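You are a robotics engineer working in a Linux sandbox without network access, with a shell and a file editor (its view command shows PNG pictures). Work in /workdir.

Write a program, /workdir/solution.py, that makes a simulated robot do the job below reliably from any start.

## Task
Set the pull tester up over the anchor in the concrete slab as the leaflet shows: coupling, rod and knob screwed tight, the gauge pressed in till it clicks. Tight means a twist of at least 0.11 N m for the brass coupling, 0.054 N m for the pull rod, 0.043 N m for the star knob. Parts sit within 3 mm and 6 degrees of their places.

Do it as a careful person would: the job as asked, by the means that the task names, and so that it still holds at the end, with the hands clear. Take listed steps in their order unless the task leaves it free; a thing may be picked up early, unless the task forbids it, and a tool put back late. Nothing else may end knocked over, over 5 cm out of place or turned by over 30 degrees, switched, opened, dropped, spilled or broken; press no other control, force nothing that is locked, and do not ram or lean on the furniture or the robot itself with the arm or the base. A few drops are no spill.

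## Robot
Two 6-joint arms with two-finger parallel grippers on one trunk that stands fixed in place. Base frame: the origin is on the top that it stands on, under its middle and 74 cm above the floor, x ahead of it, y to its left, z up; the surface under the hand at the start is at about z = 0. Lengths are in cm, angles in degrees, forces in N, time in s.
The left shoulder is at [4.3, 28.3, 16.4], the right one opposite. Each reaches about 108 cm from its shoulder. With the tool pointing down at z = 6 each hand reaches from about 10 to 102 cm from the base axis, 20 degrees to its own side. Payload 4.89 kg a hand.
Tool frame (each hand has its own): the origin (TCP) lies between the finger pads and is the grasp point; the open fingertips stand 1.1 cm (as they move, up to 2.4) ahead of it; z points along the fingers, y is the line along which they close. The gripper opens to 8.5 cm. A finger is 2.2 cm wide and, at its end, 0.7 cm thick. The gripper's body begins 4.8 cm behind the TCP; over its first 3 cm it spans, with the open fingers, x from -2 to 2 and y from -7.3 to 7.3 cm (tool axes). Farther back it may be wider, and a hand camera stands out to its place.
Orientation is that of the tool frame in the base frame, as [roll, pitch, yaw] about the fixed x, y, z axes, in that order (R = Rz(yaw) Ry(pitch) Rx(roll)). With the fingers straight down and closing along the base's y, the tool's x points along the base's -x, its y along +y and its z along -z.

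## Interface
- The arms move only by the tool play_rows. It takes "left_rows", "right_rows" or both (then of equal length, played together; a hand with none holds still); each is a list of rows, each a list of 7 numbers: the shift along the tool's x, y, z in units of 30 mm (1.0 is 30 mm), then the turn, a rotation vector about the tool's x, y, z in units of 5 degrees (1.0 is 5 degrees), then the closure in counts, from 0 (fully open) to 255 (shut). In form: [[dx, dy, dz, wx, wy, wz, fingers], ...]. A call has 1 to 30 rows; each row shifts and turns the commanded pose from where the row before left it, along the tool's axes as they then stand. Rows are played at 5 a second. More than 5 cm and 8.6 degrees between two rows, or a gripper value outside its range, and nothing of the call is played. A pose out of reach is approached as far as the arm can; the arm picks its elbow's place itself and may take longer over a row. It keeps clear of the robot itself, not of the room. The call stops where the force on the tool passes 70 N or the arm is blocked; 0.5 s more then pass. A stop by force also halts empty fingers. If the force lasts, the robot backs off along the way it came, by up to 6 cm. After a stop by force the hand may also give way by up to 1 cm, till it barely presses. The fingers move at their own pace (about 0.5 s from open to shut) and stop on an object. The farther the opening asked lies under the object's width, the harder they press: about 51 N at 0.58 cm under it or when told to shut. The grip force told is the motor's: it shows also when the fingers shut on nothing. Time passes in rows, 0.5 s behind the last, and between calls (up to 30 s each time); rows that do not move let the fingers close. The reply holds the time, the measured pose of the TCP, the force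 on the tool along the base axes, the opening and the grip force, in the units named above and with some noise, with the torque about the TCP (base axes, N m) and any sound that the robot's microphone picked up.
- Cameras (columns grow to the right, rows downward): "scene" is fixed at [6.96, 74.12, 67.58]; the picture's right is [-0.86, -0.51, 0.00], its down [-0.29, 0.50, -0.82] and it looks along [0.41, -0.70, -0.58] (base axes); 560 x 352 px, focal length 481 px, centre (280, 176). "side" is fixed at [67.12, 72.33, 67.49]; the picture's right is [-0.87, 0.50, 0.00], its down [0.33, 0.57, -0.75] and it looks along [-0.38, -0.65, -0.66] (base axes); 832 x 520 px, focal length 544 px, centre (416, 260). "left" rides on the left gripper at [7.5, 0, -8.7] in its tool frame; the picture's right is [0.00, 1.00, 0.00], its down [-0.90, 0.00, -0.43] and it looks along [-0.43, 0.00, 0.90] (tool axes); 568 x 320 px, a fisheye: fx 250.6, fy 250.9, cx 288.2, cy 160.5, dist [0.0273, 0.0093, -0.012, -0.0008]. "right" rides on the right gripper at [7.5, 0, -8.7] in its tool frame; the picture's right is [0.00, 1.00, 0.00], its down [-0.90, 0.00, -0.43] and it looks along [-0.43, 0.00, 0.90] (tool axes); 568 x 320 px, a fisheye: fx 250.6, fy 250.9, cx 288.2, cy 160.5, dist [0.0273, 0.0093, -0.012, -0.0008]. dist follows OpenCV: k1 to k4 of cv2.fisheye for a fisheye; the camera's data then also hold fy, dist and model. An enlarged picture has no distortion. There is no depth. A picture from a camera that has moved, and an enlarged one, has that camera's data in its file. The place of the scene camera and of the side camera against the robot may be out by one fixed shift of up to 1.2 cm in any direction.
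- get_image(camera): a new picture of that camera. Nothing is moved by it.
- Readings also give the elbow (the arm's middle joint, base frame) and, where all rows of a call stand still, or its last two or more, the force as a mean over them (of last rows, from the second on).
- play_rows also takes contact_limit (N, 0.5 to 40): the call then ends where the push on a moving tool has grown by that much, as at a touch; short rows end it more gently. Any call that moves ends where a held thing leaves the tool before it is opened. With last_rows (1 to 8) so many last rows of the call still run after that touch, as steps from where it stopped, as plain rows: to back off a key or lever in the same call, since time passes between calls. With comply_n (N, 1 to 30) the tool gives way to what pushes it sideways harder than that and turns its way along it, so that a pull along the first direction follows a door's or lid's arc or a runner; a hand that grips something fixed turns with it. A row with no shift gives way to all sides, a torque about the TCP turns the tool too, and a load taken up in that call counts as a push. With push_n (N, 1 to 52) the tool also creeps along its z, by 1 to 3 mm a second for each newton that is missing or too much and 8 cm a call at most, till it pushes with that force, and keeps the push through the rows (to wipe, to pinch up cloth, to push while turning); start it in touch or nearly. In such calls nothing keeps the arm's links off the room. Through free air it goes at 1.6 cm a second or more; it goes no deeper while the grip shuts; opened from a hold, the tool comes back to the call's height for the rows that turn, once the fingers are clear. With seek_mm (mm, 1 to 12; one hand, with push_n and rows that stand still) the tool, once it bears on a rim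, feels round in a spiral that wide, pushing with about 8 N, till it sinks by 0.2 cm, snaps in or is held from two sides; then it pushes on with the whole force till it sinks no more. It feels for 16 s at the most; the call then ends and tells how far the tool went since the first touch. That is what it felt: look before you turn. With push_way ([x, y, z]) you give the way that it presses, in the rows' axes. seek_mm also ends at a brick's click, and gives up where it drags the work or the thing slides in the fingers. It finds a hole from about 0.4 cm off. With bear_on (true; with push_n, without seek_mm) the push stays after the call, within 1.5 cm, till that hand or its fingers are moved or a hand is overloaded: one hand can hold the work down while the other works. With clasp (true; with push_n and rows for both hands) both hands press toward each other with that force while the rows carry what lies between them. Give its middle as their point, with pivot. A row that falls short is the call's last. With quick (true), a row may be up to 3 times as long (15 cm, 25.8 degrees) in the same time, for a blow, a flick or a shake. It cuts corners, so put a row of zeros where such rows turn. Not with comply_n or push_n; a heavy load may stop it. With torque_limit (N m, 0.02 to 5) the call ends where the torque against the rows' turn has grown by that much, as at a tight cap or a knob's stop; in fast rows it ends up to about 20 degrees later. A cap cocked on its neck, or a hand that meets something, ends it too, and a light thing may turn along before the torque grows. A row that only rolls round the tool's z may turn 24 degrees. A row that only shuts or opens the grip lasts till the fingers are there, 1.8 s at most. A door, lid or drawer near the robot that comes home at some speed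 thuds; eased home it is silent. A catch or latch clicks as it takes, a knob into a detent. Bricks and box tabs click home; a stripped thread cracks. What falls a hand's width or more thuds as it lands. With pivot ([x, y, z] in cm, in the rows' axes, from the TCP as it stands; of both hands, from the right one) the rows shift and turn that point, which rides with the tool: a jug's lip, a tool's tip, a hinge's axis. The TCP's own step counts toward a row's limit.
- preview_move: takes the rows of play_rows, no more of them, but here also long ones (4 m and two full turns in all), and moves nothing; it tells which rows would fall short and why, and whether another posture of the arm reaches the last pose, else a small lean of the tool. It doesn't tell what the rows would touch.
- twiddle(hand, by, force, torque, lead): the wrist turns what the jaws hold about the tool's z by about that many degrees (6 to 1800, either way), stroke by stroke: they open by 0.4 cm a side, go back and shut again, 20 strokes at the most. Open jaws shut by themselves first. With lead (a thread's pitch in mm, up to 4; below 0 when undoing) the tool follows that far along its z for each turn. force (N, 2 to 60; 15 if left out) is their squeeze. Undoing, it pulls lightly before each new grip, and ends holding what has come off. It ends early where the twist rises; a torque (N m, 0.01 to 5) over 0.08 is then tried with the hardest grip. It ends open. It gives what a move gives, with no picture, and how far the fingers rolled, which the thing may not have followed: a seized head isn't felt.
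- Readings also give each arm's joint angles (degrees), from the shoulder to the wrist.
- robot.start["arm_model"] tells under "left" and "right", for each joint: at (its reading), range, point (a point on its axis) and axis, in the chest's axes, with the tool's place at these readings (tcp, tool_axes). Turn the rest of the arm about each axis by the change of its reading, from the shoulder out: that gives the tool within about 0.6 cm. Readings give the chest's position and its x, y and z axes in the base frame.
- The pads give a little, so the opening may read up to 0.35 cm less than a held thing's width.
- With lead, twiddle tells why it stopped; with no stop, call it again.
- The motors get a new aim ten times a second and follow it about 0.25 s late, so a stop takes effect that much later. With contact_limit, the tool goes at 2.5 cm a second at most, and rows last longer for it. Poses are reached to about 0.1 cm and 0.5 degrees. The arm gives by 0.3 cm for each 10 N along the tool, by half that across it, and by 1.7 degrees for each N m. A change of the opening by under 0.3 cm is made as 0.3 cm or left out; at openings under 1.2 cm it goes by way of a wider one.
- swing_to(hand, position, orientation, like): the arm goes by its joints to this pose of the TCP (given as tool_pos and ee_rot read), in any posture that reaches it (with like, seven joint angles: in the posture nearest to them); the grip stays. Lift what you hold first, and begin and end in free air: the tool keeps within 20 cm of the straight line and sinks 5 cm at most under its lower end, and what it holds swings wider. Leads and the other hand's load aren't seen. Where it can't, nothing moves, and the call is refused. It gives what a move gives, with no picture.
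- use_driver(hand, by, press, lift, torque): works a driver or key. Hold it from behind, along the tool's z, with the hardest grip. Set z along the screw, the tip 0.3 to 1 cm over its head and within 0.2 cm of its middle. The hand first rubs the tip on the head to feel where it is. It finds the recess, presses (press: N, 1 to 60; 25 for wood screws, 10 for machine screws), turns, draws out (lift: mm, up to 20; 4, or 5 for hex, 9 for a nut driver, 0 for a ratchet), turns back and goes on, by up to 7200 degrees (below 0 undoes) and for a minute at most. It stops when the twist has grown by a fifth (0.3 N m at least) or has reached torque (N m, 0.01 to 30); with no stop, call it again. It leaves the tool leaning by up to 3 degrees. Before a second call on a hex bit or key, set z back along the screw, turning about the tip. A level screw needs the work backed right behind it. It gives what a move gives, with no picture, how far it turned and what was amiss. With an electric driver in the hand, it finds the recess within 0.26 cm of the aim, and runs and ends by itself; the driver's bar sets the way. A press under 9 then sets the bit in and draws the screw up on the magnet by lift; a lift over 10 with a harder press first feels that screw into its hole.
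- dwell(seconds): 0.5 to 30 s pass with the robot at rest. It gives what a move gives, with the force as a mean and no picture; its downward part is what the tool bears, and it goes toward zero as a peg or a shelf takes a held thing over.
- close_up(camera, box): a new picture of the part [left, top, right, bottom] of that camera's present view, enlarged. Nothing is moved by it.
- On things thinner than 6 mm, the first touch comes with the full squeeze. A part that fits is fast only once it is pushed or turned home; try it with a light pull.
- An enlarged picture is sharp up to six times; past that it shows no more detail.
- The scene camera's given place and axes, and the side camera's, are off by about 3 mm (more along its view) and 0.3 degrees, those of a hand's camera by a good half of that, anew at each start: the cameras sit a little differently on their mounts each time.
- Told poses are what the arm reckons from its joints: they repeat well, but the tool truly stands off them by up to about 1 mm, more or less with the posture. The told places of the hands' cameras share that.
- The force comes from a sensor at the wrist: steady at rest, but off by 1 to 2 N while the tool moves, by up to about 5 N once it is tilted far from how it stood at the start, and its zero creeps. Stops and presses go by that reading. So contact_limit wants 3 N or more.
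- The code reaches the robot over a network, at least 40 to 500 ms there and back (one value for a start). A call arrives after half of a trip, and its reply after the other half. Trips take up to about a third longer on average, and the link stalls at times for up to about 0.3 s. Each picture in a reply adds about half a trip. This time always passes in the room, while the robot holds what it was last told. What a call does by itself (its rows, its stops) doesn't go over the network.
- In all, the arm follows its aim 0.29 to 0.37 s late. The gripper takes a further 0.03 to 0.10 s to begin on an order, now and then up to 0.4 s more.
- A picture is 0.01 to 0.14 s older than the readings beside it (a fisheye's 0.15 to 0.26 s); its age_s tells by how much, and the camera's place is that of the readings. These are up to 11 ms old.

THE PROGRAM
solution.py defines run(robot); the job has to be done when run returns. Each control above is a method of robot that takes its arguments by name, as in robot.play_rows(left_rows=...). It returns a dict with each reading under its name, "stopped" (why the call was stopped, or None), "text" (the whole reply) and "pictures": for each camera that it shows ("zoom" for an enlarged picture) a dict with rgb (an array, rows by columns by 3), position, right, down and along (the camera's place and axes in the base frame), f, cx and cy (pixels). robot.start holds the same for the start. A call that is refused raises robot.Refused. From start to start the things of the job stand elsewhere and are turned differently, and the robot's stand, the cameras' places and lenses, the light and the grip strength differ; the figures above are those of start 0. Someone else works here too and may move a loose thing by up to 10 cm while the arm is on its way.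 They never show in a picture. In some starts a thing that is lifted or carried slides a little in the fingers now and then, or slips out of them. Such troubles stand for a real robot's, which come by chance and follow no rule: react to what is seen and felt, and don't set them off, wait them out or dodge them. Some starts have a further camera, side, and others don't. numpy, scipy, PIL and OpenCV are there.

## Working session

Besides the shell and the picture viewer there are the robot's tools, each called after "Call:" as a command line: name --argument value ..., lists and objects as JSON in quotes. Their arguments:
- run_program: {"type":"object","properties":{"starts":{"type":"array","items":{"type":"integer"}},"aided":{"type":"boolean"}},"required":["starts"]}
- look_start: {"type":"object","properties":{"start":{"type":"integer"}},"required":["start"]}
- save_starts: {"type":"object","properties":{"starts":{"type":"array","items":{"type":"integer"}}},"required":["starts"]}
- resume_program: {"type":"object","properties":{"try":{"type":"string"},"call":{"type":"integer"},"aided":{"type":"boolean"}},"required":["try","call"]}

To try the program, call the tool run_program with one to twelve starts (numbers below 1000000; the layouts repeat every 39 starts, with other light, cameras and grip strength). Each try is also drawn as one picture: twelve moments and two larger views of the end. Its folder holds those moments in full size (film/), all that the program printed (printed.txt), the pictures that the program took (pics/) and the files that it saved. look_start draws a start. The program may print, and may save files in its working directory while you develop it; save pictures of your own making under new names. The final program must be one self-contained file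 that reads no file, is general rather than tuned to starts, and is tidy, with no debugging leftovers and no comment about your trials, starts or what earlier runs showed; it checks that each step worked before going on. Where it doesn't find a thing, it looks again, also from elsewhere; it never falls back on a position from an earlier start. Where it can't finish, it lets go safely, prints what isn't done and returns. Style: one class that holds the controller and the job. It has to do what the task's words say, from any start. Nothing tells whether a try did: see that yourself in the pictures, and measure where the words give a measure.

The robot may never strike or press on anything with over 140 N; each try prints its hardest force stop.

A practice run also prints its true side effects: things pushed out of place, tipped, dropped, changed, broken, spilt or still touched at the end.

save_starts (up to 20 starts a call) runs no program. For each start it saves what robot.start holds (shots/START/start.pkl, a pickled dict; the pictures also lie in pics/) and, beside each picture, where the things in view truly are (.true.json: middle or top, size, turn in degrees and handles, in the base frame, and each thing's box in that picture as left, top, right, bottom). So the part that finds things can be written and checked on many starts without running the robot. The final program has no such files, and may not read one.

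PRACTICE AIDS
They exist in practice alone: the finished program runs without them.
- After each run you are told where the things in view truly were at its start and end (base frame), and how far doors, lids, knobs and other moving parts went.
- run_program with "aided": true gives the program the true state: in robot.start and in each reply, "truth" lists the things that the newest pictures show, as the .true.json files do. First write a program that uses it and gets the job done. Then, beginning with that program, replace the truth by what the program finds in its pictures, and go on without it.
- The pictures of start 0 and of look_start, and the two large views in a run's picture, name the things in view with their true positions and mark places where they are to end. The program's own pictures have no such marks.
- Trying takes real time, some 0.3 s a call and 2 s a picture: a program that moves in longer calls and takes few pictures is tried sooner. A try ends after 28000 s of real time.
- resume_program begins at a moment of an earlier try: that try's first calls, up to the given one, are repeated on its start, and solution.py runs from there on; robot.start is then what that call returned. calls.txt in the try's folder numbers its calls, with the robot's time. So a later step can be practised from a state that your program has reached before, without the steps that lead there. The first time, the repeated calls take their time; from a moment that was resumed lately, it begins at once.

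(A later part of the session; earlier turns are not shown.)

```bash
cd /workdir; for n in "brass coupling" "force gauge" "load cell" "star knob" "tester bridge" "thrust bearing" "hardened" "pull rod" "gauge holder" "leg and" "leaflet"; do echo "== $n"; awk -v n="$n" '/^---/{s=$2} index($0,n){sub(/^ *[a-z ]*/,""); gsub(/\] \[[^]]*\]/,"]"); print s": "$0}' v/truths.txt; done; echo legs; awk '/^---/{s=$2; printf "\n%s:",s} /tester leg/{sub(/^ *[a-z ]*/,""); sub(/\[1.8, 1.8, 6.4\] [^ ]* /,""); printf " %s |",$0}' v/truths.txt
```

```text
== brass coupling
0: [26.6, -38.5, 1.7] 124.0 0 [0.0, 3.4]
1: [45.1, 2.7, 1.7] -156.0 0 [0.0, 3.4]
2: [21.5, -26.8, 1.4] -85.0 96 [-0.7, 3.5]
3: [50.1, 2.7, 1.7] -91.0 0 [0.0, 3.4]
4: [39.5, -42.7, 1.7] -61.0 0 [0.0, 3.4]
5: [38.6, -0.4, 1.7] -25.0 0 [0.0, 3.4]
6: [34.4, -2.9, 1.7] 138.0 0 [0.0, 3.4]
7: [29.1, -17.9, 1.7] 67.0 0 [0.0, 3.4]
8: [19.9, -41.2, 1.7] 135.0 0 [0.0, 3.4]
9: [49.8, -19.3, 1.7] 115.0 0 [0.0, 3.4]
10: [26.7, -15.2, 1.4] -179.0 96 [-0.7, 3.5]
11: [27.2, -16.2, 3.1] 37.0 0 [1.4, 4.8]
12: [45.8, -30.4, 1.7] 83.0 0 [0.0, 3.4]
13: [44.1, -14.2, 1.7] 18.0 0 [0.0, 3.4]
14: [39.7, -7.5, 1.5] 73.0 96 [-0.9, 3.8]
15: [33.7, -46.8, 1.7] 57.0 0 [0.0, 3.4]
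16: [47.5, -0.5, 1.7] 161.0 0 [0.0, 3.4]
17: [33.6, -42.4, 1.7] 54.0 0 [0.0, 3.4]
18: [24.7, -52.5, 1.7] -113.0 0 [0.0, 3.4]
19: [18.8, -13.2, 1.7] 80.0 0 [0.0, 3.4]
== force gauge
0: [49.3, -2.9, 2.0] -27.0 0 [0.0, 4.0]
1: [48.9, -6.2, 2.0] 149.0 0 [0.0, 4.0]
2: [44.4, -11.1, 2.0] 161.0 0 [0.0, 4.0]
3: [17.5, -27.1, 2.0] 31.0 0 [0.0, 4.0]
4: [31.8, -43.3, 1.6] 109.0 46 [-2.2, 5.4]
5: [24.3, -16.1, 3.4] 29.0 0 [1.4, 5.4]
6: [38.7, -18.1, 2.0] -179.0 0 [0.0, 4.0]
7: [48.2, -25.3, 2.4] 119.0 90 [-1.0, 5.8]
8: [34.3, -1.3, 2.0] 129.0 0 [0.0, 4.0]
9: [46.6, -36.2, 2.0] 17.0 0 [0.0, 4.0]
10: [8.4, -7.8, 2.0] 12.0 0 [0.0, 4.0]
11: [45.8, -31.3, 2.0] -139.0 180 [0.0, 4.0]
12: [32.1, -16.9, 3.4] 97.0 0 [1.4, 5.4]
13: [48.1, -23.6, 2.0] 172.0 0 [0.0, 4.0]
14: [46.7, -18.3, 2.0] 73.0 0 [0.0, 4.0]
15: [48.5, -36.6, 2.0] 149.0 0 [0.0, 4.0]
16: [53.3, -23.3, 1.6] -43.0 46 [-2.2, 5.4]
17: [30.0, -19.7, 3.4] -157.0 0 [1.4, 5.4]
18: [46.7, -44.9, 2.0] 117.0 0 [0.0, 4.0]
19: [49.8, -5.7, 2.0] 112.0 0 [0.0, 4.0]
== load cell
0: [22.9, -14.1, 1.9] -118.0 6 [-0.1, 3.8]
1: [25.5, -7.8, 1.4] -23.0 0 [0.0, 2.8]
2: [35.7, -40.5, 2.0] 87.0 7 [0.0, 3.9]
3: [22.2, -6.8, 2.0] 12.0 7 [-0.1, 4.1]
4: [41.5, -25.0, 1.4] 90.0 0 [0.0, 2.8]
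5: [28.5, -36.6, 1.4] -7.0 0 [0.0, 2.8]
6: [15.9, -21.7, 2.8] -86.0 0 [1.4, 4.2]
7: [41.1, -5.6, 1.4] -106.0 0 [0.0, 2.8]
8: [6.5, -11.6, 1.4] -125.0 0 [0.0, 2.8]
9: [20.4, -34.2, 2.8] -162.0 0 [1.4, 4.2]
10: [26.8, -43.7, 2.8] -73.0 0 [1.4, 4.2]
11: [17.6, 15.2, 1.4] -58.0 0 [0.0, 2.8]
12: [19.4, -37.3, 1.4] -59.0 0 [0.0, 2.8]
13: [15.5, -30.2, 1.4] 137.0 0 [0.0, 2.8]
14: [16.0, -17.4, 1.4] -180.0 0 [0.0, 2.8]
15: [15.7, -25.5, 2.0] 56.0 7 [-0.1, 4.1]
16: [29.8, -8.7, 2.0] -51.0 7 [0.0, 4.0]
17: [14.5, -22.9, 1.4] -119.0 0 [0.0, 2.8]
18: [21.5, -27.3, 3.1] 36.0 25 [-0.5, 6.7]
19: [21.6, -25.0, 2.0] 0.0 7 [0.0, 4.0]
== star knob
0: [38.4, -39.5, 1.6] -1.0 0 [0.0, 3.1]
1: [22.9, -25.7, 3.0] -79.0 0 [1.4, 4.5]
2: [24.3, -42.4, 1.6] 75.0 0 [0.0, 3.1]
3: [47.5, -25.5, 1.6] 64.0 0 [0.0, 3.1]
4: [12.2, -23.0, 1.6] -17.0 0 [0.0, 3.1]
5: [14.7, -12.8, 3.0] -45.0 0 [1.4, 4.5]
6: [25.6, -39.8, 1.6] -75.0 0 [0.0, 3.1]
7: [12.8, -18.4, 1.6] -112.0 0 [0.0, 3.1]
8: [39.1, -31.8, 1.6] 100.0 0 [0.0, 3.1]
9: [47.0, -12.7, 1.6] 172.0 0 [0.0, 3.1]
10: [7.4, -18.9, 1.6] -84.0 0 [0.0, 3.1]
11: [48.4, -13.9, 1.6] 131.0 0 [0.0, 3.1]
12: [34.9, -42.0, 1.6] 113.0 0 [0.0, 3.1]
13: [41.6, -39.8, 1.9] -127.0 52 [-1.9, 5.8]
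14: [47.1, -26.2, 1.6] 82.0 0 [0.0, 3.1]
15: [24.8, -30.2, 3.0] -64.0 0 [1.4, 4.5]
16: [16.4, -20.7, 1.6] 13.0 0 [0.0, 3.1]
17: [24.5, -40.7, 1.9] 144.0 52 [-1.9, 5.8]
18: [33.3, -25.9, 3.0] 4.0 0 [1.4, 4.5]
19: [45.6, -28.0, 1.9] 81.0 25 [-0.9, 4.7]
== tester bridge
0: [20.6, 20.2, 2.2] -144.0 9 [-0.1, 4.5]
1: [27.0, 44.2, 2.0] -157.0 10 [0.0, 4.0]
2: [26.3, 23.9, 2.5] -173.0 0 [1.4, 3.6]
3: [25.0, 38.9, 2.5] -116.0 0 [1.4, 3.6]
4: [9.5, 18.6, 2.1] 166.0 17 [-1.3, 5.4]
5: [19.0, 31.9, 2.5] 85.0 0 [1.4, 3.6]
6: [5.0, 15.1, 2.0] 158.0 14 [-1.0, 4.9]
7: [9.9, 21.3, 2.4] -106.0 11 [-0.1, 5.0]
8: [19.7, 27.4, 2.5] 85.0 0 [1.4, 3.6]
9: [19.5, 14.1, 2.5] 109.0 0 [1.4, 3.6]
10: [7.2, 20.1, 1.8] 49.0 14 [-1.1, 4.7]
11: [22.1, 37.5, 2.3] -9.0 13 [-0.2, 4.7]
12: [13.6, 14.9, 1.9] 103.0 9 [0.0, 3.8]
13: [23.5, 17.8, 1.1] 19.0 0 [0.0, 2.2]
14: [31.1, 34.4, 2.5] -133.0 0 [1.4, 3.6]
15: [28.2, 11.0, 2.2] -103.0 13 [-0.4, 4.8]
16: [27.8, 26.9, 2.7] 34.0 18 [0.0, 5.5]
17: [22.0, 36.2, 2.0] 11.0 10 [-0.1, 4.0]
18: [13.9, 13.8, 2.5] -85.0 0 [1.4, 3.6]
19: [12.8, 22.4, 1.8] -171.0 13 [-1.0, 4.6]
== thrust bearing
0: [8.8, -19.2, 0.6] -56.0 0 [0.0, 1.1]
1: [20.1, -34.8, 0.6] -70.0 0 [0.0, 1.1]
2: [12.4, -1.9, 0.6] -171.0 0 [0.0, 1.1]
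3: [49.9, -4.5, 0.6] 153.0 0 [0.0, 1.1]
4: [11.1, -13.2, 0.6] 92.0 0 [0.0, 1.1]
5: [16.5, -25.6, 2.0] 49.0 0 [1.4, 2.5]
6: [4.4, -18.8, 0.6] -97.0 0 [0.0, 1.1]
7: [30.2, -38.3, 2.0] 83.0 0 [1.4, 2.5]
8: [0.0, -28.2, 0.6] 97.0 0 [0.0, 1.1]
9: [16.7, -3.1, 0.6] -177.0 0 [0.0, 1.1]
10: [38.0, -7.5, 0.6] -75.0 0 [0.0, 1.1]
11: [27.1, -31.3, 0.6] -138.0 0 [0.0, 1.1]
12: [14.6, -8.6, 0.6] 74.0 0 [0.0, 1.1]
13: [23.4, -14.4, 1.4] 31.0 36 [-0.4, 3.1]
14: [50.3, -34.7, 0.6] 19.0 0 [0.0, 1.1]
15: [31.6, -17.1, 0.9] -99.0 12 [0.0, 1.8]
16: [38.1, -7.6, 2.0] 52.0 0 [1.4, 2.5]
17: [54.7, -11.3, 0.6] -99.0 0 [0.0, 1.1]
18: [19.6, -46.3, 1.5] 75.0 41 [-0.1, 3.0]
19: [23.3, -38.7, 0.6] -155.0 0 [0.0, 1.1]
== hardened
0: [33.3, -32.6, 2.5] -90.0 0 [2.3, 2.6]
1: [33.3, -27.6, 2.5] -90.0 0 [2.3, 2.6]
2: [36.1, -32.6, 2.5] -90.0 0 [2.3, 2.6]
3: [33.3, -22.6, 2.5] -90.0 0 [2.3, 2.6]
4: [28.3, -37.6, 2.5] -90.0 0 [2.3, 2.6]
5: [23.7, -25.4, 2.5] -99.0 0 [2.3, 2.6]
6: [24.2, -32.6, 2.5] -86.0 0 [2.3, 2.6]
7: [38.6, -35.1, 2.5] -63.0 0 [2.3, 2.6]
8: [21.1, -30.5, 2.5] -90.0 0 [2.3, 2.6]
9: [31.6, -40.0, 2.5] -84.0 0 [2.3, 2.6]
10: [34.4, -34.9, 2.5] -67.0 0 [2.3, 2.6]
11: [32.5, -21.0, 2.5] -89.0 0 [2.3, 2.6]
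12: [32.6, -30.8, 2.5] -88.0 0 [2.3, 2.6]
13: [33.3, -32.6, 2.5] -90.0 0 [2.3, 2.6]
14: [33.3, -27.6, 2.5] -90.0 0 [2.3, 2.6]
15: [27.5, -38.0, 2.5] -93.0 0 [2.3, 2.6]
16: [42.3, -24.6, 2.5] -88.0 0 [2.3, 2.6]
17: [30.7, -33.6, 2.5] -86.0 0 [2.3, 2.6]
18: [30.7, -42.8, 2.5] -96.0 0 [2.3, 2.6]
19: [33.9, -29.4, 2.5] -91.0 0 [2.3, 2.6]
== pull rod
0: [40.3, -18.4, 7.1] -90.0 0 [1.8, 12.5]
1: [40.3, -13.4, 7.1] -90.0 0 [1.8, 12.5]
2: [43.1, -18.4, 7.1] -90.0 0 [1.8, 12.5]
3: [40.3, -8.4, 7.1] -90.0 0 [1.8, 12.5]
4: [35.3, -23.4, 7.1] -90.0 0 [1.8, 12.5]
5: [32.9, -12.5, 7.1] -99.0 0 [1.8, 12.5]
6: [30.3, -18.0, 7.1] -86.0 0 [1.8, 12.5]
7: [38.5, -19.2, 7.1] -63.0 0 [1.8, 12.5]
8: [28.1, -16.3, 7.1] -90.0 0 [1.8, 12.5]
9: [37.0, -25.1, 7.1] -84.0 0 [1.8, 12.5]
10: [35.2, -19.1, 7.1] -67.0 0 [1.8, 12.5]
11: [39.2, -6.6, 7.1] -89.0 0 [1.8, 12.5]
12: [39.0, -16.3, 7.1] -88.0 0 [1.8, 12.5]
13: [40.3, -18.4, 7.1] -90.0 0 [1.8, 12.5]
14: [40.3, -13.4, 7.1] -90.0 0 [1.8, 12.5]
15: [35.2, -24.2, 7.1] -93.0 0 [1.8, 12.5]
16: [48.8, -10.1, 7.1] -88.0 0 [1.8, 12.5]
17: [36.6, -18.9, 7.1] -86.0 0 [1.8, 12.5]
18: [39.1, -29.4, 7.1] -96.0 0 [1.8, 12.5]
19: [41.2, -15.3, 7.1] -91.0 0 [1.8, 12.5]
== gauge holder
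0: [32.5, -26.0, 1.4] -90.0 0 [0.0, 2.8]
1: [32.5, -21.0, 1.4] -90.0 0 [0.0, 2.8]
3: [32.5, -16.0, 1.4] -90.0 0 [0.0, 2.8]
4: [27.5, -31.0, 1.4] -90.0 0 [0.0, 2.8]
5: [24.0, -18.8, 1.4] -99.0 0 [0.0, 2.8]
6: [23.0, -26.1, 1.4] -86.0 0 [0.0, 2.8]
7: [34.9, -29.5, 1.4] -63.0 0 [0.0, 2.8]
9: [30.1, -33.5, 1.4] -84.0 0 [0.0, 2.8]
10: [31.0, -29.2, 1.4] -67.0 0 [0.0, 2.8]
11: [31.5, -14.4, 1.4] -89.0 0 [0.0, 2.8]
13: [32.5, -26.0, 1.4] -90.0 0 [0.0, 2.8]
14: [32.5, -21.0, 1.4] -90.0 0 [0.0, 2.8]
16: [41.3, -18.0, 1.4] -88.0 0 [0.0, 2.8]
18: [30.6, -36.2, 1.4] -96.0 0 [0.0, 2.8]
19: [33.2, -22.7, 1.4] -91.0 0 [0.0, 2.8]
== leg and
0: [30.9, 27.3, 1.5] -78.0 0 [0.0, 3.0]
1: [26.5, 33.2, 1.5] -98.0 0 [0.0, 3.0]
2: [35.9, 25.0, 1.5] -93.0 0 [0.0, 3.0]
3: [25.6, 34.8, 1.5] -92.0 0 [0.0, 3.0]
8: [23.4, 27.0, 1.5] -95.0 0 [0.0, 3.0]
9: [21.0, 15.0, 1.5] -56.0 0 [0.0, 3.0]
11: [33.3, 37.1, 1.5] -104.0 0 [0.0, 3.0]
13: [37.1, 24.9, 1.5] -91.0 0 [0.0, 3.0]
14: [35.2, 29.9, 1.5] -104.0 0 [0.0, 3.0]
15: [30.3, 20.1, 1.5] -92.0 0 [0.0, 3.0]
17: [28.1, 26.1, 1.5] -82.0 0 [0.0, 3.0]
18: [21.2, 16.7, 1.5] -64.0 0 [0.0, 3.0]
== leaflet
0: [61.4, 27.5, 13.3] -92.0 0 [0.0, 26.5]
1: [60.6, 31.0, 13.3] -92.0 0 [0.0, 26.5]
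2: [60.0, 25.3, 13.3] -90.0 0 [0.0, 26.5]
3: [61.3, 30.3, 13.3] -91.0 0 [0.0, 26.5]
4: [56.8, 18.8, 13.3] -91.0 0 [0.0, 26.5]
5: [54.6, 37.0, 13.3] -92.0 0 [0.0, 26.5]
6: [51.4, 26.5, 13.3] -90.0 0 [0.0, 26.5]
7: [56.2, 31.0, 13.3] -90.0 0 [0.0, 26.5]
8: [51.4, 26.5, 13.3] -90.0 0 [0.0, 26.5]
9: [61.4, 21.5, 13.3] -90.0 0 [0.0, 26.5]
10: [49.4, 22.3, 13.3] -92.0 0 [0.0, 26.5]
11: [60.6, 29.6, 13.3] -86.0 0 [0.0, 26.5]
12: [58.5, 25.4, 13.3] -90.0 0 [0.0, 26.5]
13: [58.8, 20.7, 13.3] -90.0 0 [0.0, 26.5]
14: [59.3, 29.3, 13.3] -94.0 0 [0.0, 26.5]
15: [61.8, 18.8, 13.3] -91.0 0 [0.0, 26.5]
16: [61.4, 36.5, 13.3] -90.0 0 [0.0, 26.5]
17: [61.2, 30.8, 13.3] -92.0 0 [0.0, 26.5]
18: [60.8, 18.2, 13.3] -89.0 0 [0.0, 26.5]
19: [61.4, 32.8, 13.3] -91.0 0 [0.0, 26.5]
legs

0: [46.5, 27.5, 3.2] 0 [0.0, 6.4] | [47.9, 22.6, 3.2] 0 [0.0, 6.4] | [48.2, 18.3, 3.2] 0 [0.0, 6.4] |
1: [13.0, 7.0, 3.2] 0 [0.0, 6.4] | [32.2, 20.9, 0.9] 90 [-0.4, 2.1] | [43.7, 41.1, 3.2] 0 [0.0, 6.4] |
2: [22.8, 14.8, 3.2] 0 [0.0, 6.4] | [33.0, 37.6, 3.2] 0 [0.0, 6.4] | [46.9, 4.0, 3.2] 0 [0.0, 6.4] |
3: [19.3, 19.2, 3.2] 0 [0.0, 6.4] | [46.1, 25.7, 3.2] 0 [0.0, 6.4] | [46.5, 13.1, 3.2] 0 [0.0, 6.4] |
4: [11.5, 0.0, 3.2] 0 [0.0, 6.4] | [36.5, 10.7, 3.2] 0 [0.0, 6.4] | [43.3, -10.5, 3.2] 0 [0.0, 6.4] |
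5: [32.7, 19.4, 1.1] 95 [-0.4, 2.6] | [41.5, 12.7, 3.2] 0 [0.0, 6.4] | [44.8, -0.6, 3.2] 0 [0.0, 6.4] |
6: [30.2, 38.1, 3.2] 0 [0.0, 6.4] | [34.9, 19.2, 3.2] 0 [0.0, 6.4] | [44.6, -2.8, 3.2] 0 [0.0, 6.4] |
7: [37.4, 27.6, 3.2] 0 [0.0, 6.4] | [43.3, 36.3, 3.2] 0 [0.0, 6.4] | [44.3, 7.2, 3.2] 0 [0.0, 6.4] |
8: [8.1, 21.1, 3.2] 0 [0.0, 6.4] | [35.8, 6.8, 3.2] 0 [0.0, 6.4] | [36.8, 30.0, 3.2] 0 [0.0, 6.4] |
9: [37.6, 12.3, 3.2] 0 [0.0, 6.4] | [45.2, 28.3, 3.2] 0 [0.0, 6.4] | [48.7, 0.5, 3.2] 0 [0.0, 6.4] |
10: [24.7, 14.0, 3.2] 0 [0.0, 6.4] | [34.4, 32.8, 3.2] 0 [0.0, 6.4] | [35.8, 38.4, 3.2] 0 [0.0, 6.4] |
11: [46.0, 11.9, 3.2] 0 [0.0, 6.4] | [46.4, 17.6, 3.2] 0 [0.0, 6.4] | [46.8, 22.2, 3.2] 0 [0.0, 6.4] |
12: [22.2, 37.5, 3.2] 0 [0.0, 6.4] | [42.2, 33.2, 3.2] 0 [0.0, 6.4] | [49.7, -4.4, 3.2] 0 [0.0, 6.4] |
13: [17.2, 2.0, 3.2] 0 [0.0, 6.4] | [34.6, 39.2, 3.2] 0 [0.0, 6.4] | [45.4, -8.5, 3.2] 0 [0.0, 6.4] |
14: [18.0, 13.6, 3.2] 0 [0.0, 6.4] | [41.7, 45.4, 3.2] 0 [0.0, 6.4] | [51.8, 1.7, 3.2] 0 [0.0, 6.4] |
15: [41.5, 33.6, 3.2] 0 [0.0, 6.4] | [45.8, 12.9, 3.2] 0 [0.0, 6.4] | [48.0, 31.9, 3.2] 0 [0.0, 6.4] |
16: [46.5, 34.7, 3.2] 0 [0.0, 6.4] | [46.6, 12.7, 3.2] 0 [0.0, 6.4] | [52.1, 12.1, 3.2] 0 [0.0, 6.4] |
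17: [24.5, 11.8, 3.2] 0 [0.0, 6.4] | [44.0, 31.7, 3.2] 0 [0.0, 6.4] | [53.9, 5.8, 3.2] 0 [0.0, 6.4] |
18: [35.1, 31.9, 3.2] 0 [0.0, 6.4] | [36.4, 18.0, 3.2] 0 [0.0, 6.4] | [41.1, 9.7, 3.2] 0 [0.0, 6.4] |
19: [39.8, 24.2, 3.2] 0 [0.0, 6.4] | [42.8, 35.1, 3.2] 0 [0.0, 6.4] | [53.9, 7.8, 3.2] 0 [0.0, 6.4] |
```

View /workdir/v/sheet0.png

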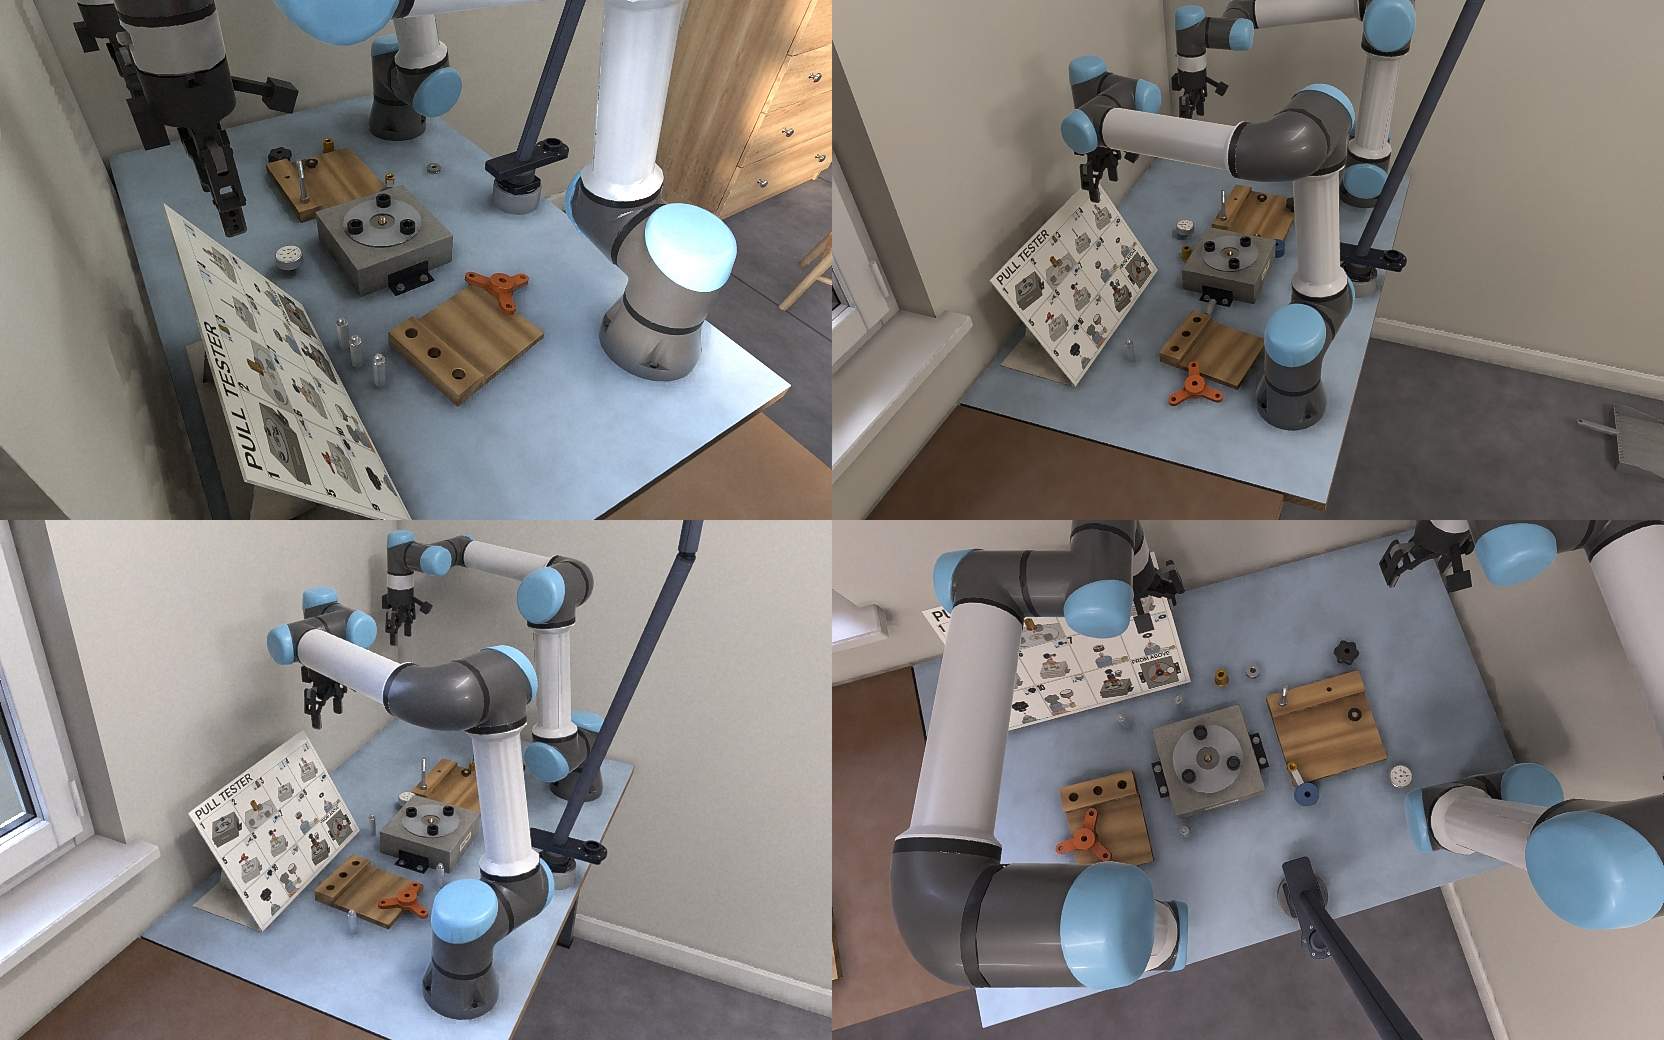

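View /workdir/v/sheet12.png

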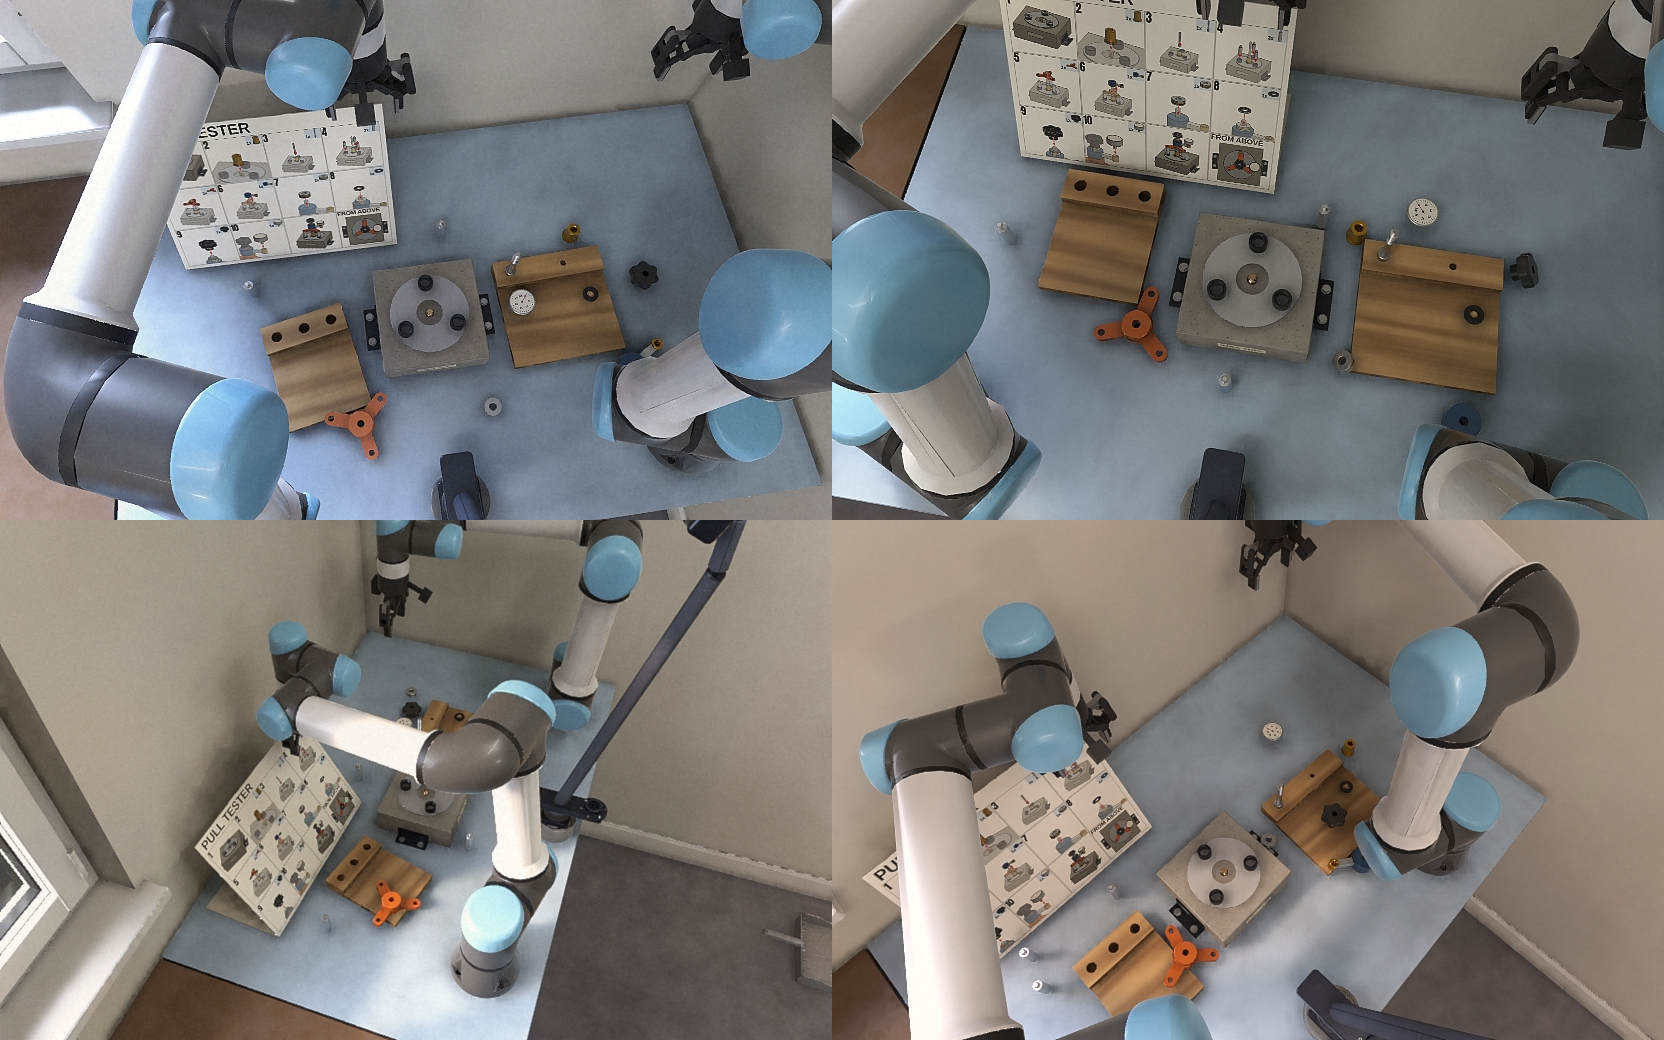

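```bash
cd /workdir; cat > solution.py <<'EOF'
import numpy as np, cv2
def run(robot):
    for box in ([165,0,315,95],[310,0,460,100],[175,55,325,150],[310,70,460,165],[180,105,330,200],[310,115,460,205],[335,205,515,365],[480,190,720,340],[240,270,400,380]):
        r=robot.close_up(camera='side', box=box)
        print(r['text'])
EOF
```

```text
(no output)
```

Call:
run_program --starts '[13]'

```text
start 13: the program ran to its end; ended at 4 s after 9 calls; force stops 0; side effects: none; picture: runs/003_start13/film.png
truly, at the start (base frame, cm): tester leg middle [45.4, -8.5, 3.2], turned 108.0 degrees; tester leg middle [17.2, 2.0, 3.2], turned 146.0 degrees; tester leg middle [34.6, 39.2, 3.2], turned -12.0 degrees; tester bridge middle [23.5, 17.8, 1.1], turned 19.0 degrees; load cell middle [15.5, -30.2, 1.4], turned 137.0 degrees; thrust bearing middle [23.4, -14.4, 1.4], turned 31.0 degrees; hardened washer middle [33.3, -32.6, 2.5], turned -90.0 degrees; brass coupling middle [44.1, -14.2, 1.7], turned 18.0 degrees; pull rod middle [40.3, -18.4, 7.1], turned -90.0 degrees; star knob middle [41.6, -39.8, 1.9], turned -127.0 degrees; force gauge middle [48.1, -23.6, 2.0], turned 172.0 degrees; pull tester leaflet middle [58.8, 20.7, 13.3], turned -90.0 degrees; gauge holder middle [32.5, -26.0, 1.4], turned -90.0 degrees; leg and bridge holder middle [37.1, 24.9, 1.5], turned -91.0 degrees
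truly, at the end (base frame, cm): tester leg middle [45.4, -8.5, 3.2], turned 108.0 degrees; tester leg middle [17.2, 2.0, 3.2], turned 146.0 degrees; tester leg middle [34.6, 39.2, 3.2], turned -12.0 degrees; tester bridge middle [23.5, 17.8, 1.1], turned 19.0 degrees; load cell middle [15.5, -30.2, 1.4], turned 137.0 degrees; thrust bearing middle [23.4, -14.4, 1.4], turned 31.0 degrees; hardened washer middle [33.3, -32.6, 2.5], turned -90.0 degrees; brass coupling middle [44.1, -14.2, 1.7], turned 18.0 degrees; pull rod middle [40.3, -18.4, 7.1], turned -90.0 degrees; star knob middle [41.6, -39.8, 1.9], turned -127.0 degrees; force gauge middle [48.1, -23.6, 2.0], turned 172.0 degrees; pull tester leaflet middle [58.8, 20.7, 13.3], turned -90.0 degrees; gauge holder middle [32.5, -26.0, 1.4], turned -90.0 degrees; leg and bridge holder middle [37.1, 24.9, 1.5], turned -91.0 degrees
5.47 times; it has an f, cx and cy of its own
5.20 times; it has an f, cx and cy of its own
5.47 times; it has an f, cx and cy of its own
5.47 times; it has an f, cx and cy of its own
5.47 times; it has an f, cx and cy of its own
5.55 times; it has an f, cx and cy of its own
3.25 times; it has an f, cx and cy of its own
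3.47 times; it has an f, cx and cy of its own
4.73 times; it has an f, cx and cy of its own
```

```bash
cd /workdir; cat > mont.py <<'EOF'
import sys, cv2, numpy as np
def mont(files,out,cols=2,w=None,h=None,label=False):
    ims=[cv2.imread(f) if isinstance(f,str) else f for f in files]
    w=w or max(i.shape[1] for i in ims); h=h or max(i.shape[0] for i in ims)
    o=[]
    for k,i in enumerate(ims):
        s=min(w/i.shape[1],h/i.shape[0])
        i=cv2.resize(i,None,fx=s,fy=s,interpolation=cv2.INTER_AREA if s<1 else cv2.INTER_CUBIC)[:h,:w]
        c=np.zeros((h,w,3),np.uint8); c[:i.shape[0],:i.shape[1]]=i
        if label and isinstance(files[k],str): cv2.putText(c,files[k].split('/')[-1][:-4],(3,14),0,0.45,(0,255,255),1)
        o.append(c)
    while len(o)%cols:o.append(np.zeros_like(o[0]))
    cv2.imwrite(out,np.vstack([np.hstack(o[k:k+cols]) for k in range(0,len(o),cols)]))
if __name__=='__main__':
    a=sys.argv[1:]
    out=a.pop(0); cols=int(a.pop(0)); w=int(a.pop(0)); h=int(a.pop(0))
    mont(a,out,cols,w or None,h or None,True)
EOF
P=runs/003_start13/pics; python3 mont.py v/a.png 2 0 0 $P/00[1-6]_zoom.png; python3 mont.py v/b.png 2 0 0 $P/00[7-9]_zoom.png
```

```text
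(no output)
```

View /workdir/v/a.png

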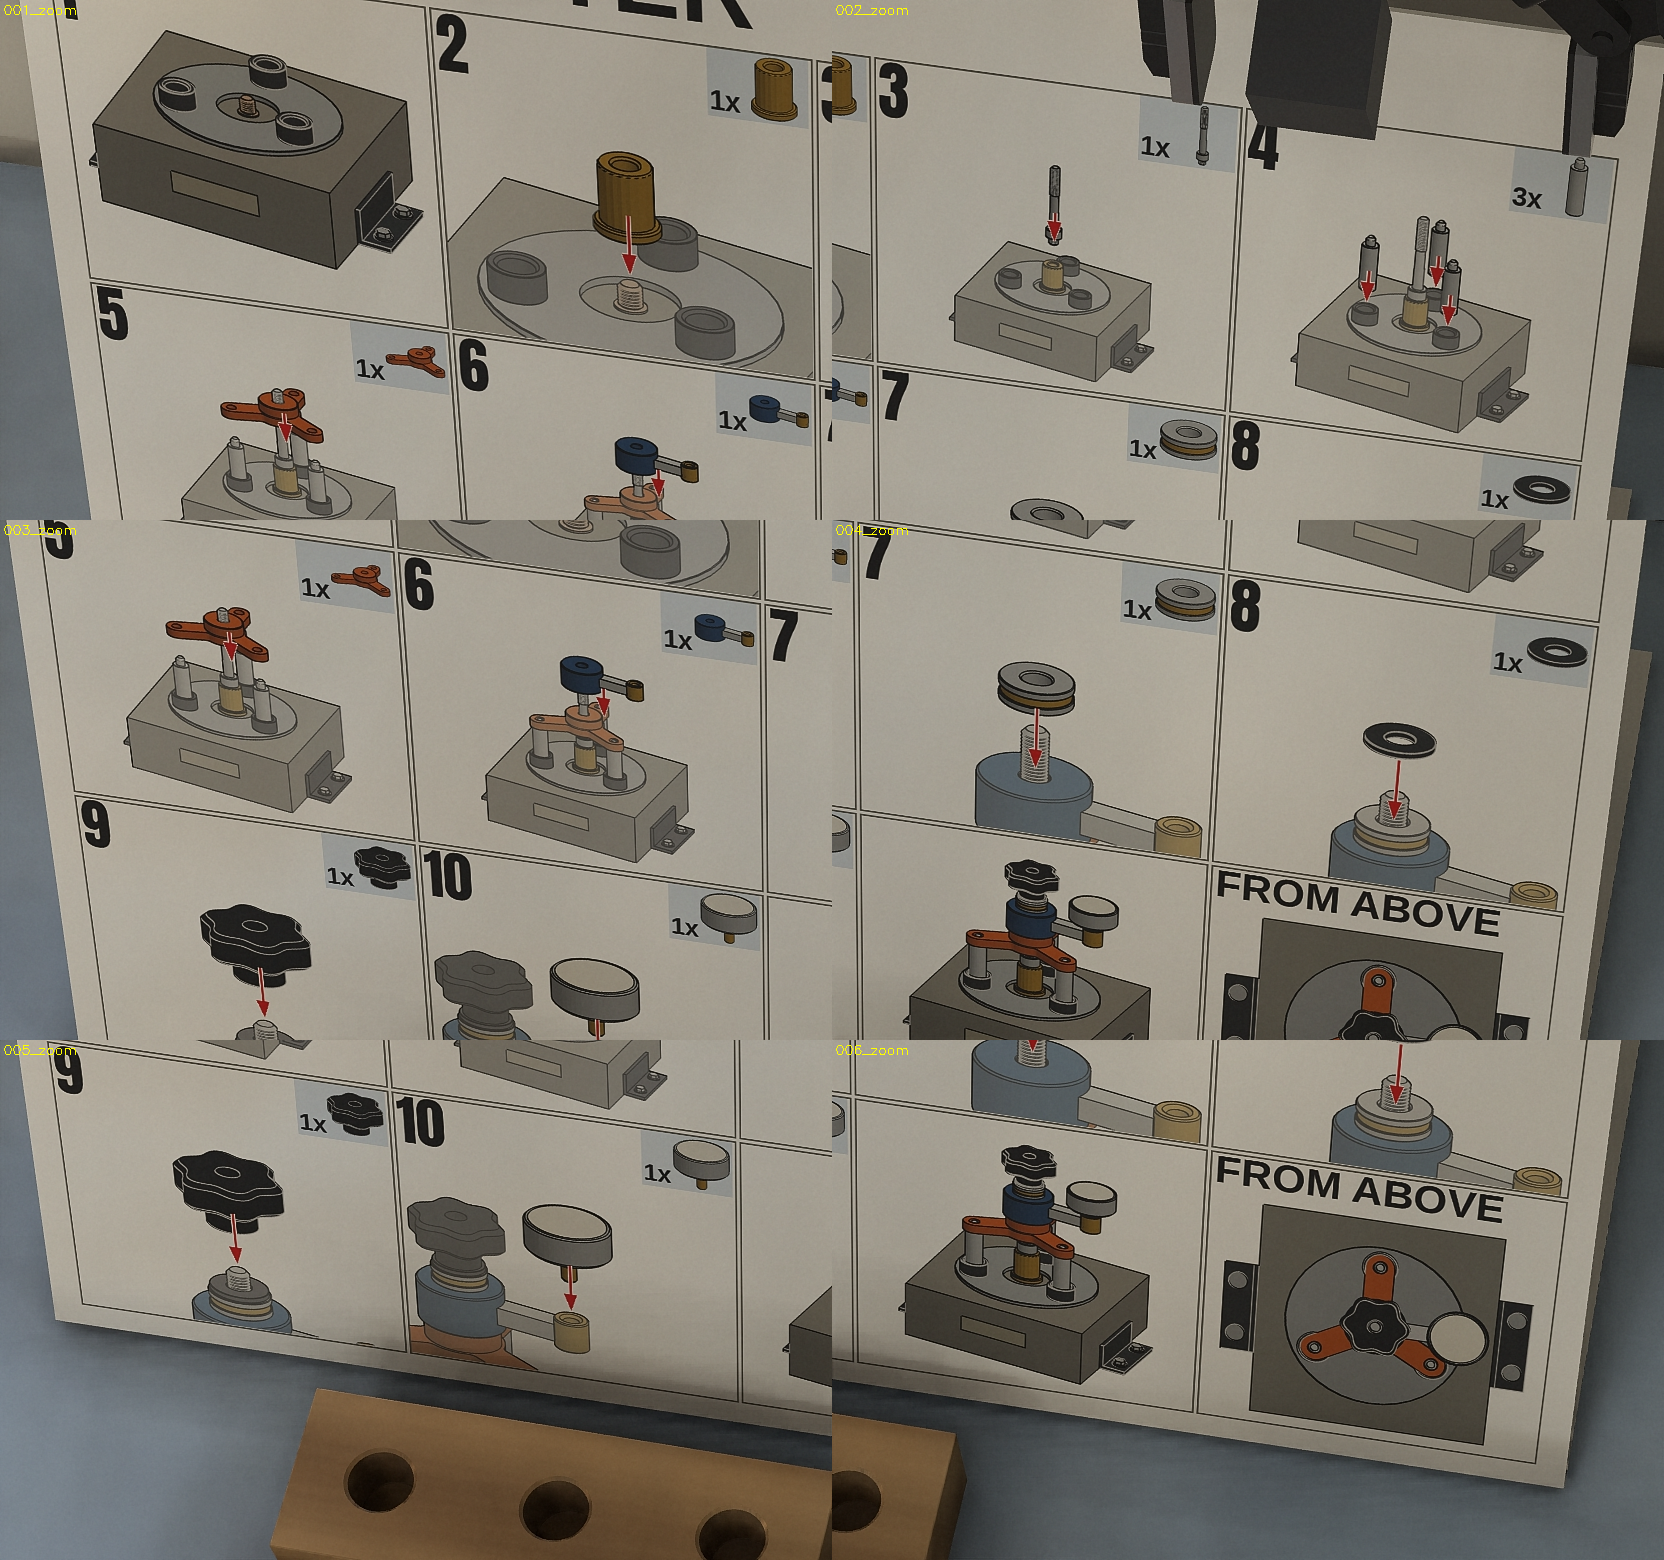

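View /workdir/v/b.png

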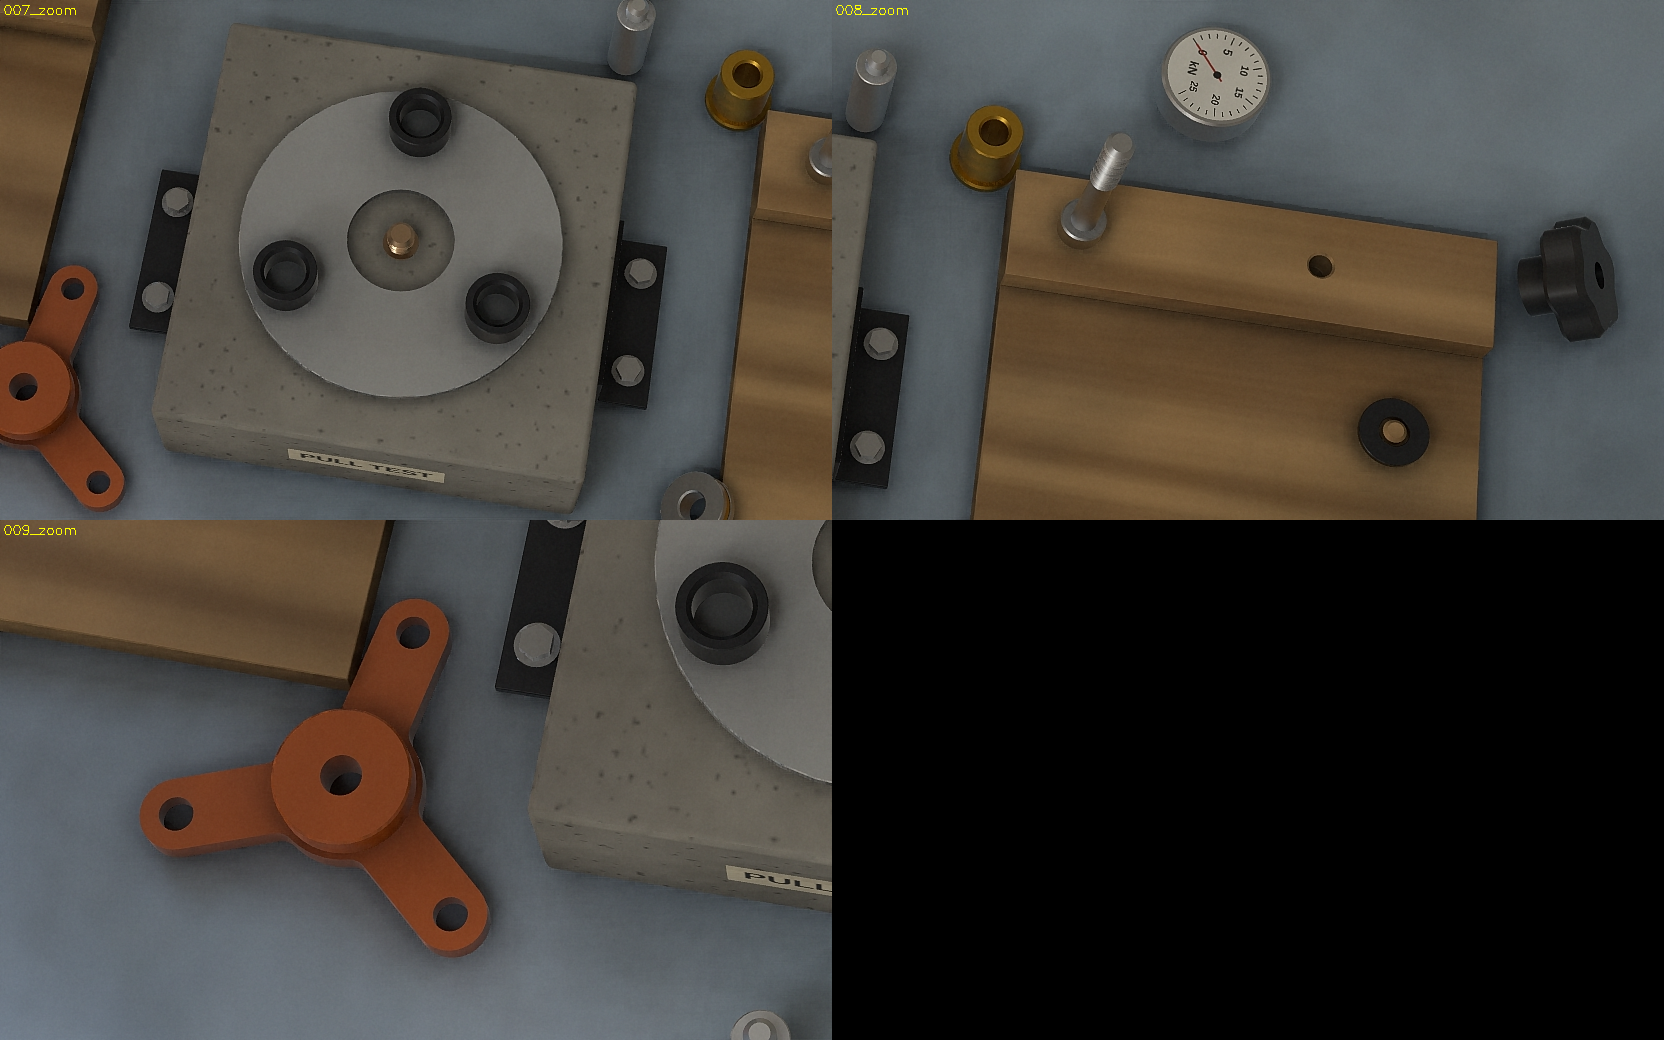

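```bash
cd /workdir; pip list 2>/dev/null | head -40; cat > solution.py <<'EOF'
import numpy as np, cv2, time
from scipy.spatial.transform import Rotation as Rot
def run(robot):
    t=time.time()
    def T(n,r):
        nonlocal t
        print('##',n,round(time.time()-t,2),'sim',r.get('time'),list(r.keys()),list(r.get('pictures',{})))
        print(r['text']); t=time.time()
    print([a for a in dir(robot) if not a.startswith('_')])
    r=robot.play_rows(right_rows=[[1,0,0,0,0,0,0]]*8); T('move',r)
    r=robot.play_rows(right_rows=[[0,1,0,0,0,0,0]]*6); T('move',r)
    r=robot.get_image(camera='right'); T('img',r)
    print({k:v for k,v in r['pictures']['right'].items() if k!='rgb'})
    r=robot.close_up(camera='right',box=[300,50,442,130]); T('zoom',r)
    print({k:(v if k!='rgb' else v.shape) for k,v in r['pictures']['zoom'].items()})
    r=robot.close_up(camera='right',box=[200,50,300,150]); T('zoom',r)
    print({k:(v if k!='rgb' else v.shape) for k,v in r['pictures']['zoom'].items()})
    r=robot.close_up(camera='right',box=[0,0,568,320]); T('zoom',r)
    print({k:(v if k!='rgb' else v.shape) for k,v in r['pictures']['zoom'].items()})
    r=robot.dwell(seconds=20); T('dwell',r)
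    r=robot.preview_move(right_rows=[[10,-7,5,0,0,0,0]]); T('prev',r)
    r=robot.preview_move(right_rows=[[0,0,0,0,0,10,0]]); T('prev',r)
    r=robot.swing_to(hand='right',position=[30,-10,35],orientation=[180,0,120]); T('swing',r)
    r=robot.twiddle(hand='right',by=360,lead=1.5); T('twiddle',r)
    r=robot.play_rows(right_rows=[[0,0,0,0,0,0,128]]*3); T('grip',r)
    r=robot.play_rows(right_rows=[[0,0,0,0,0,0,200]]*3); T('grip',r)
    r=robot.play_rows(right_rows=[[0,0,0,0,0,0,255]]); T('grip',r)
EOF
```

```text
(no output)
```

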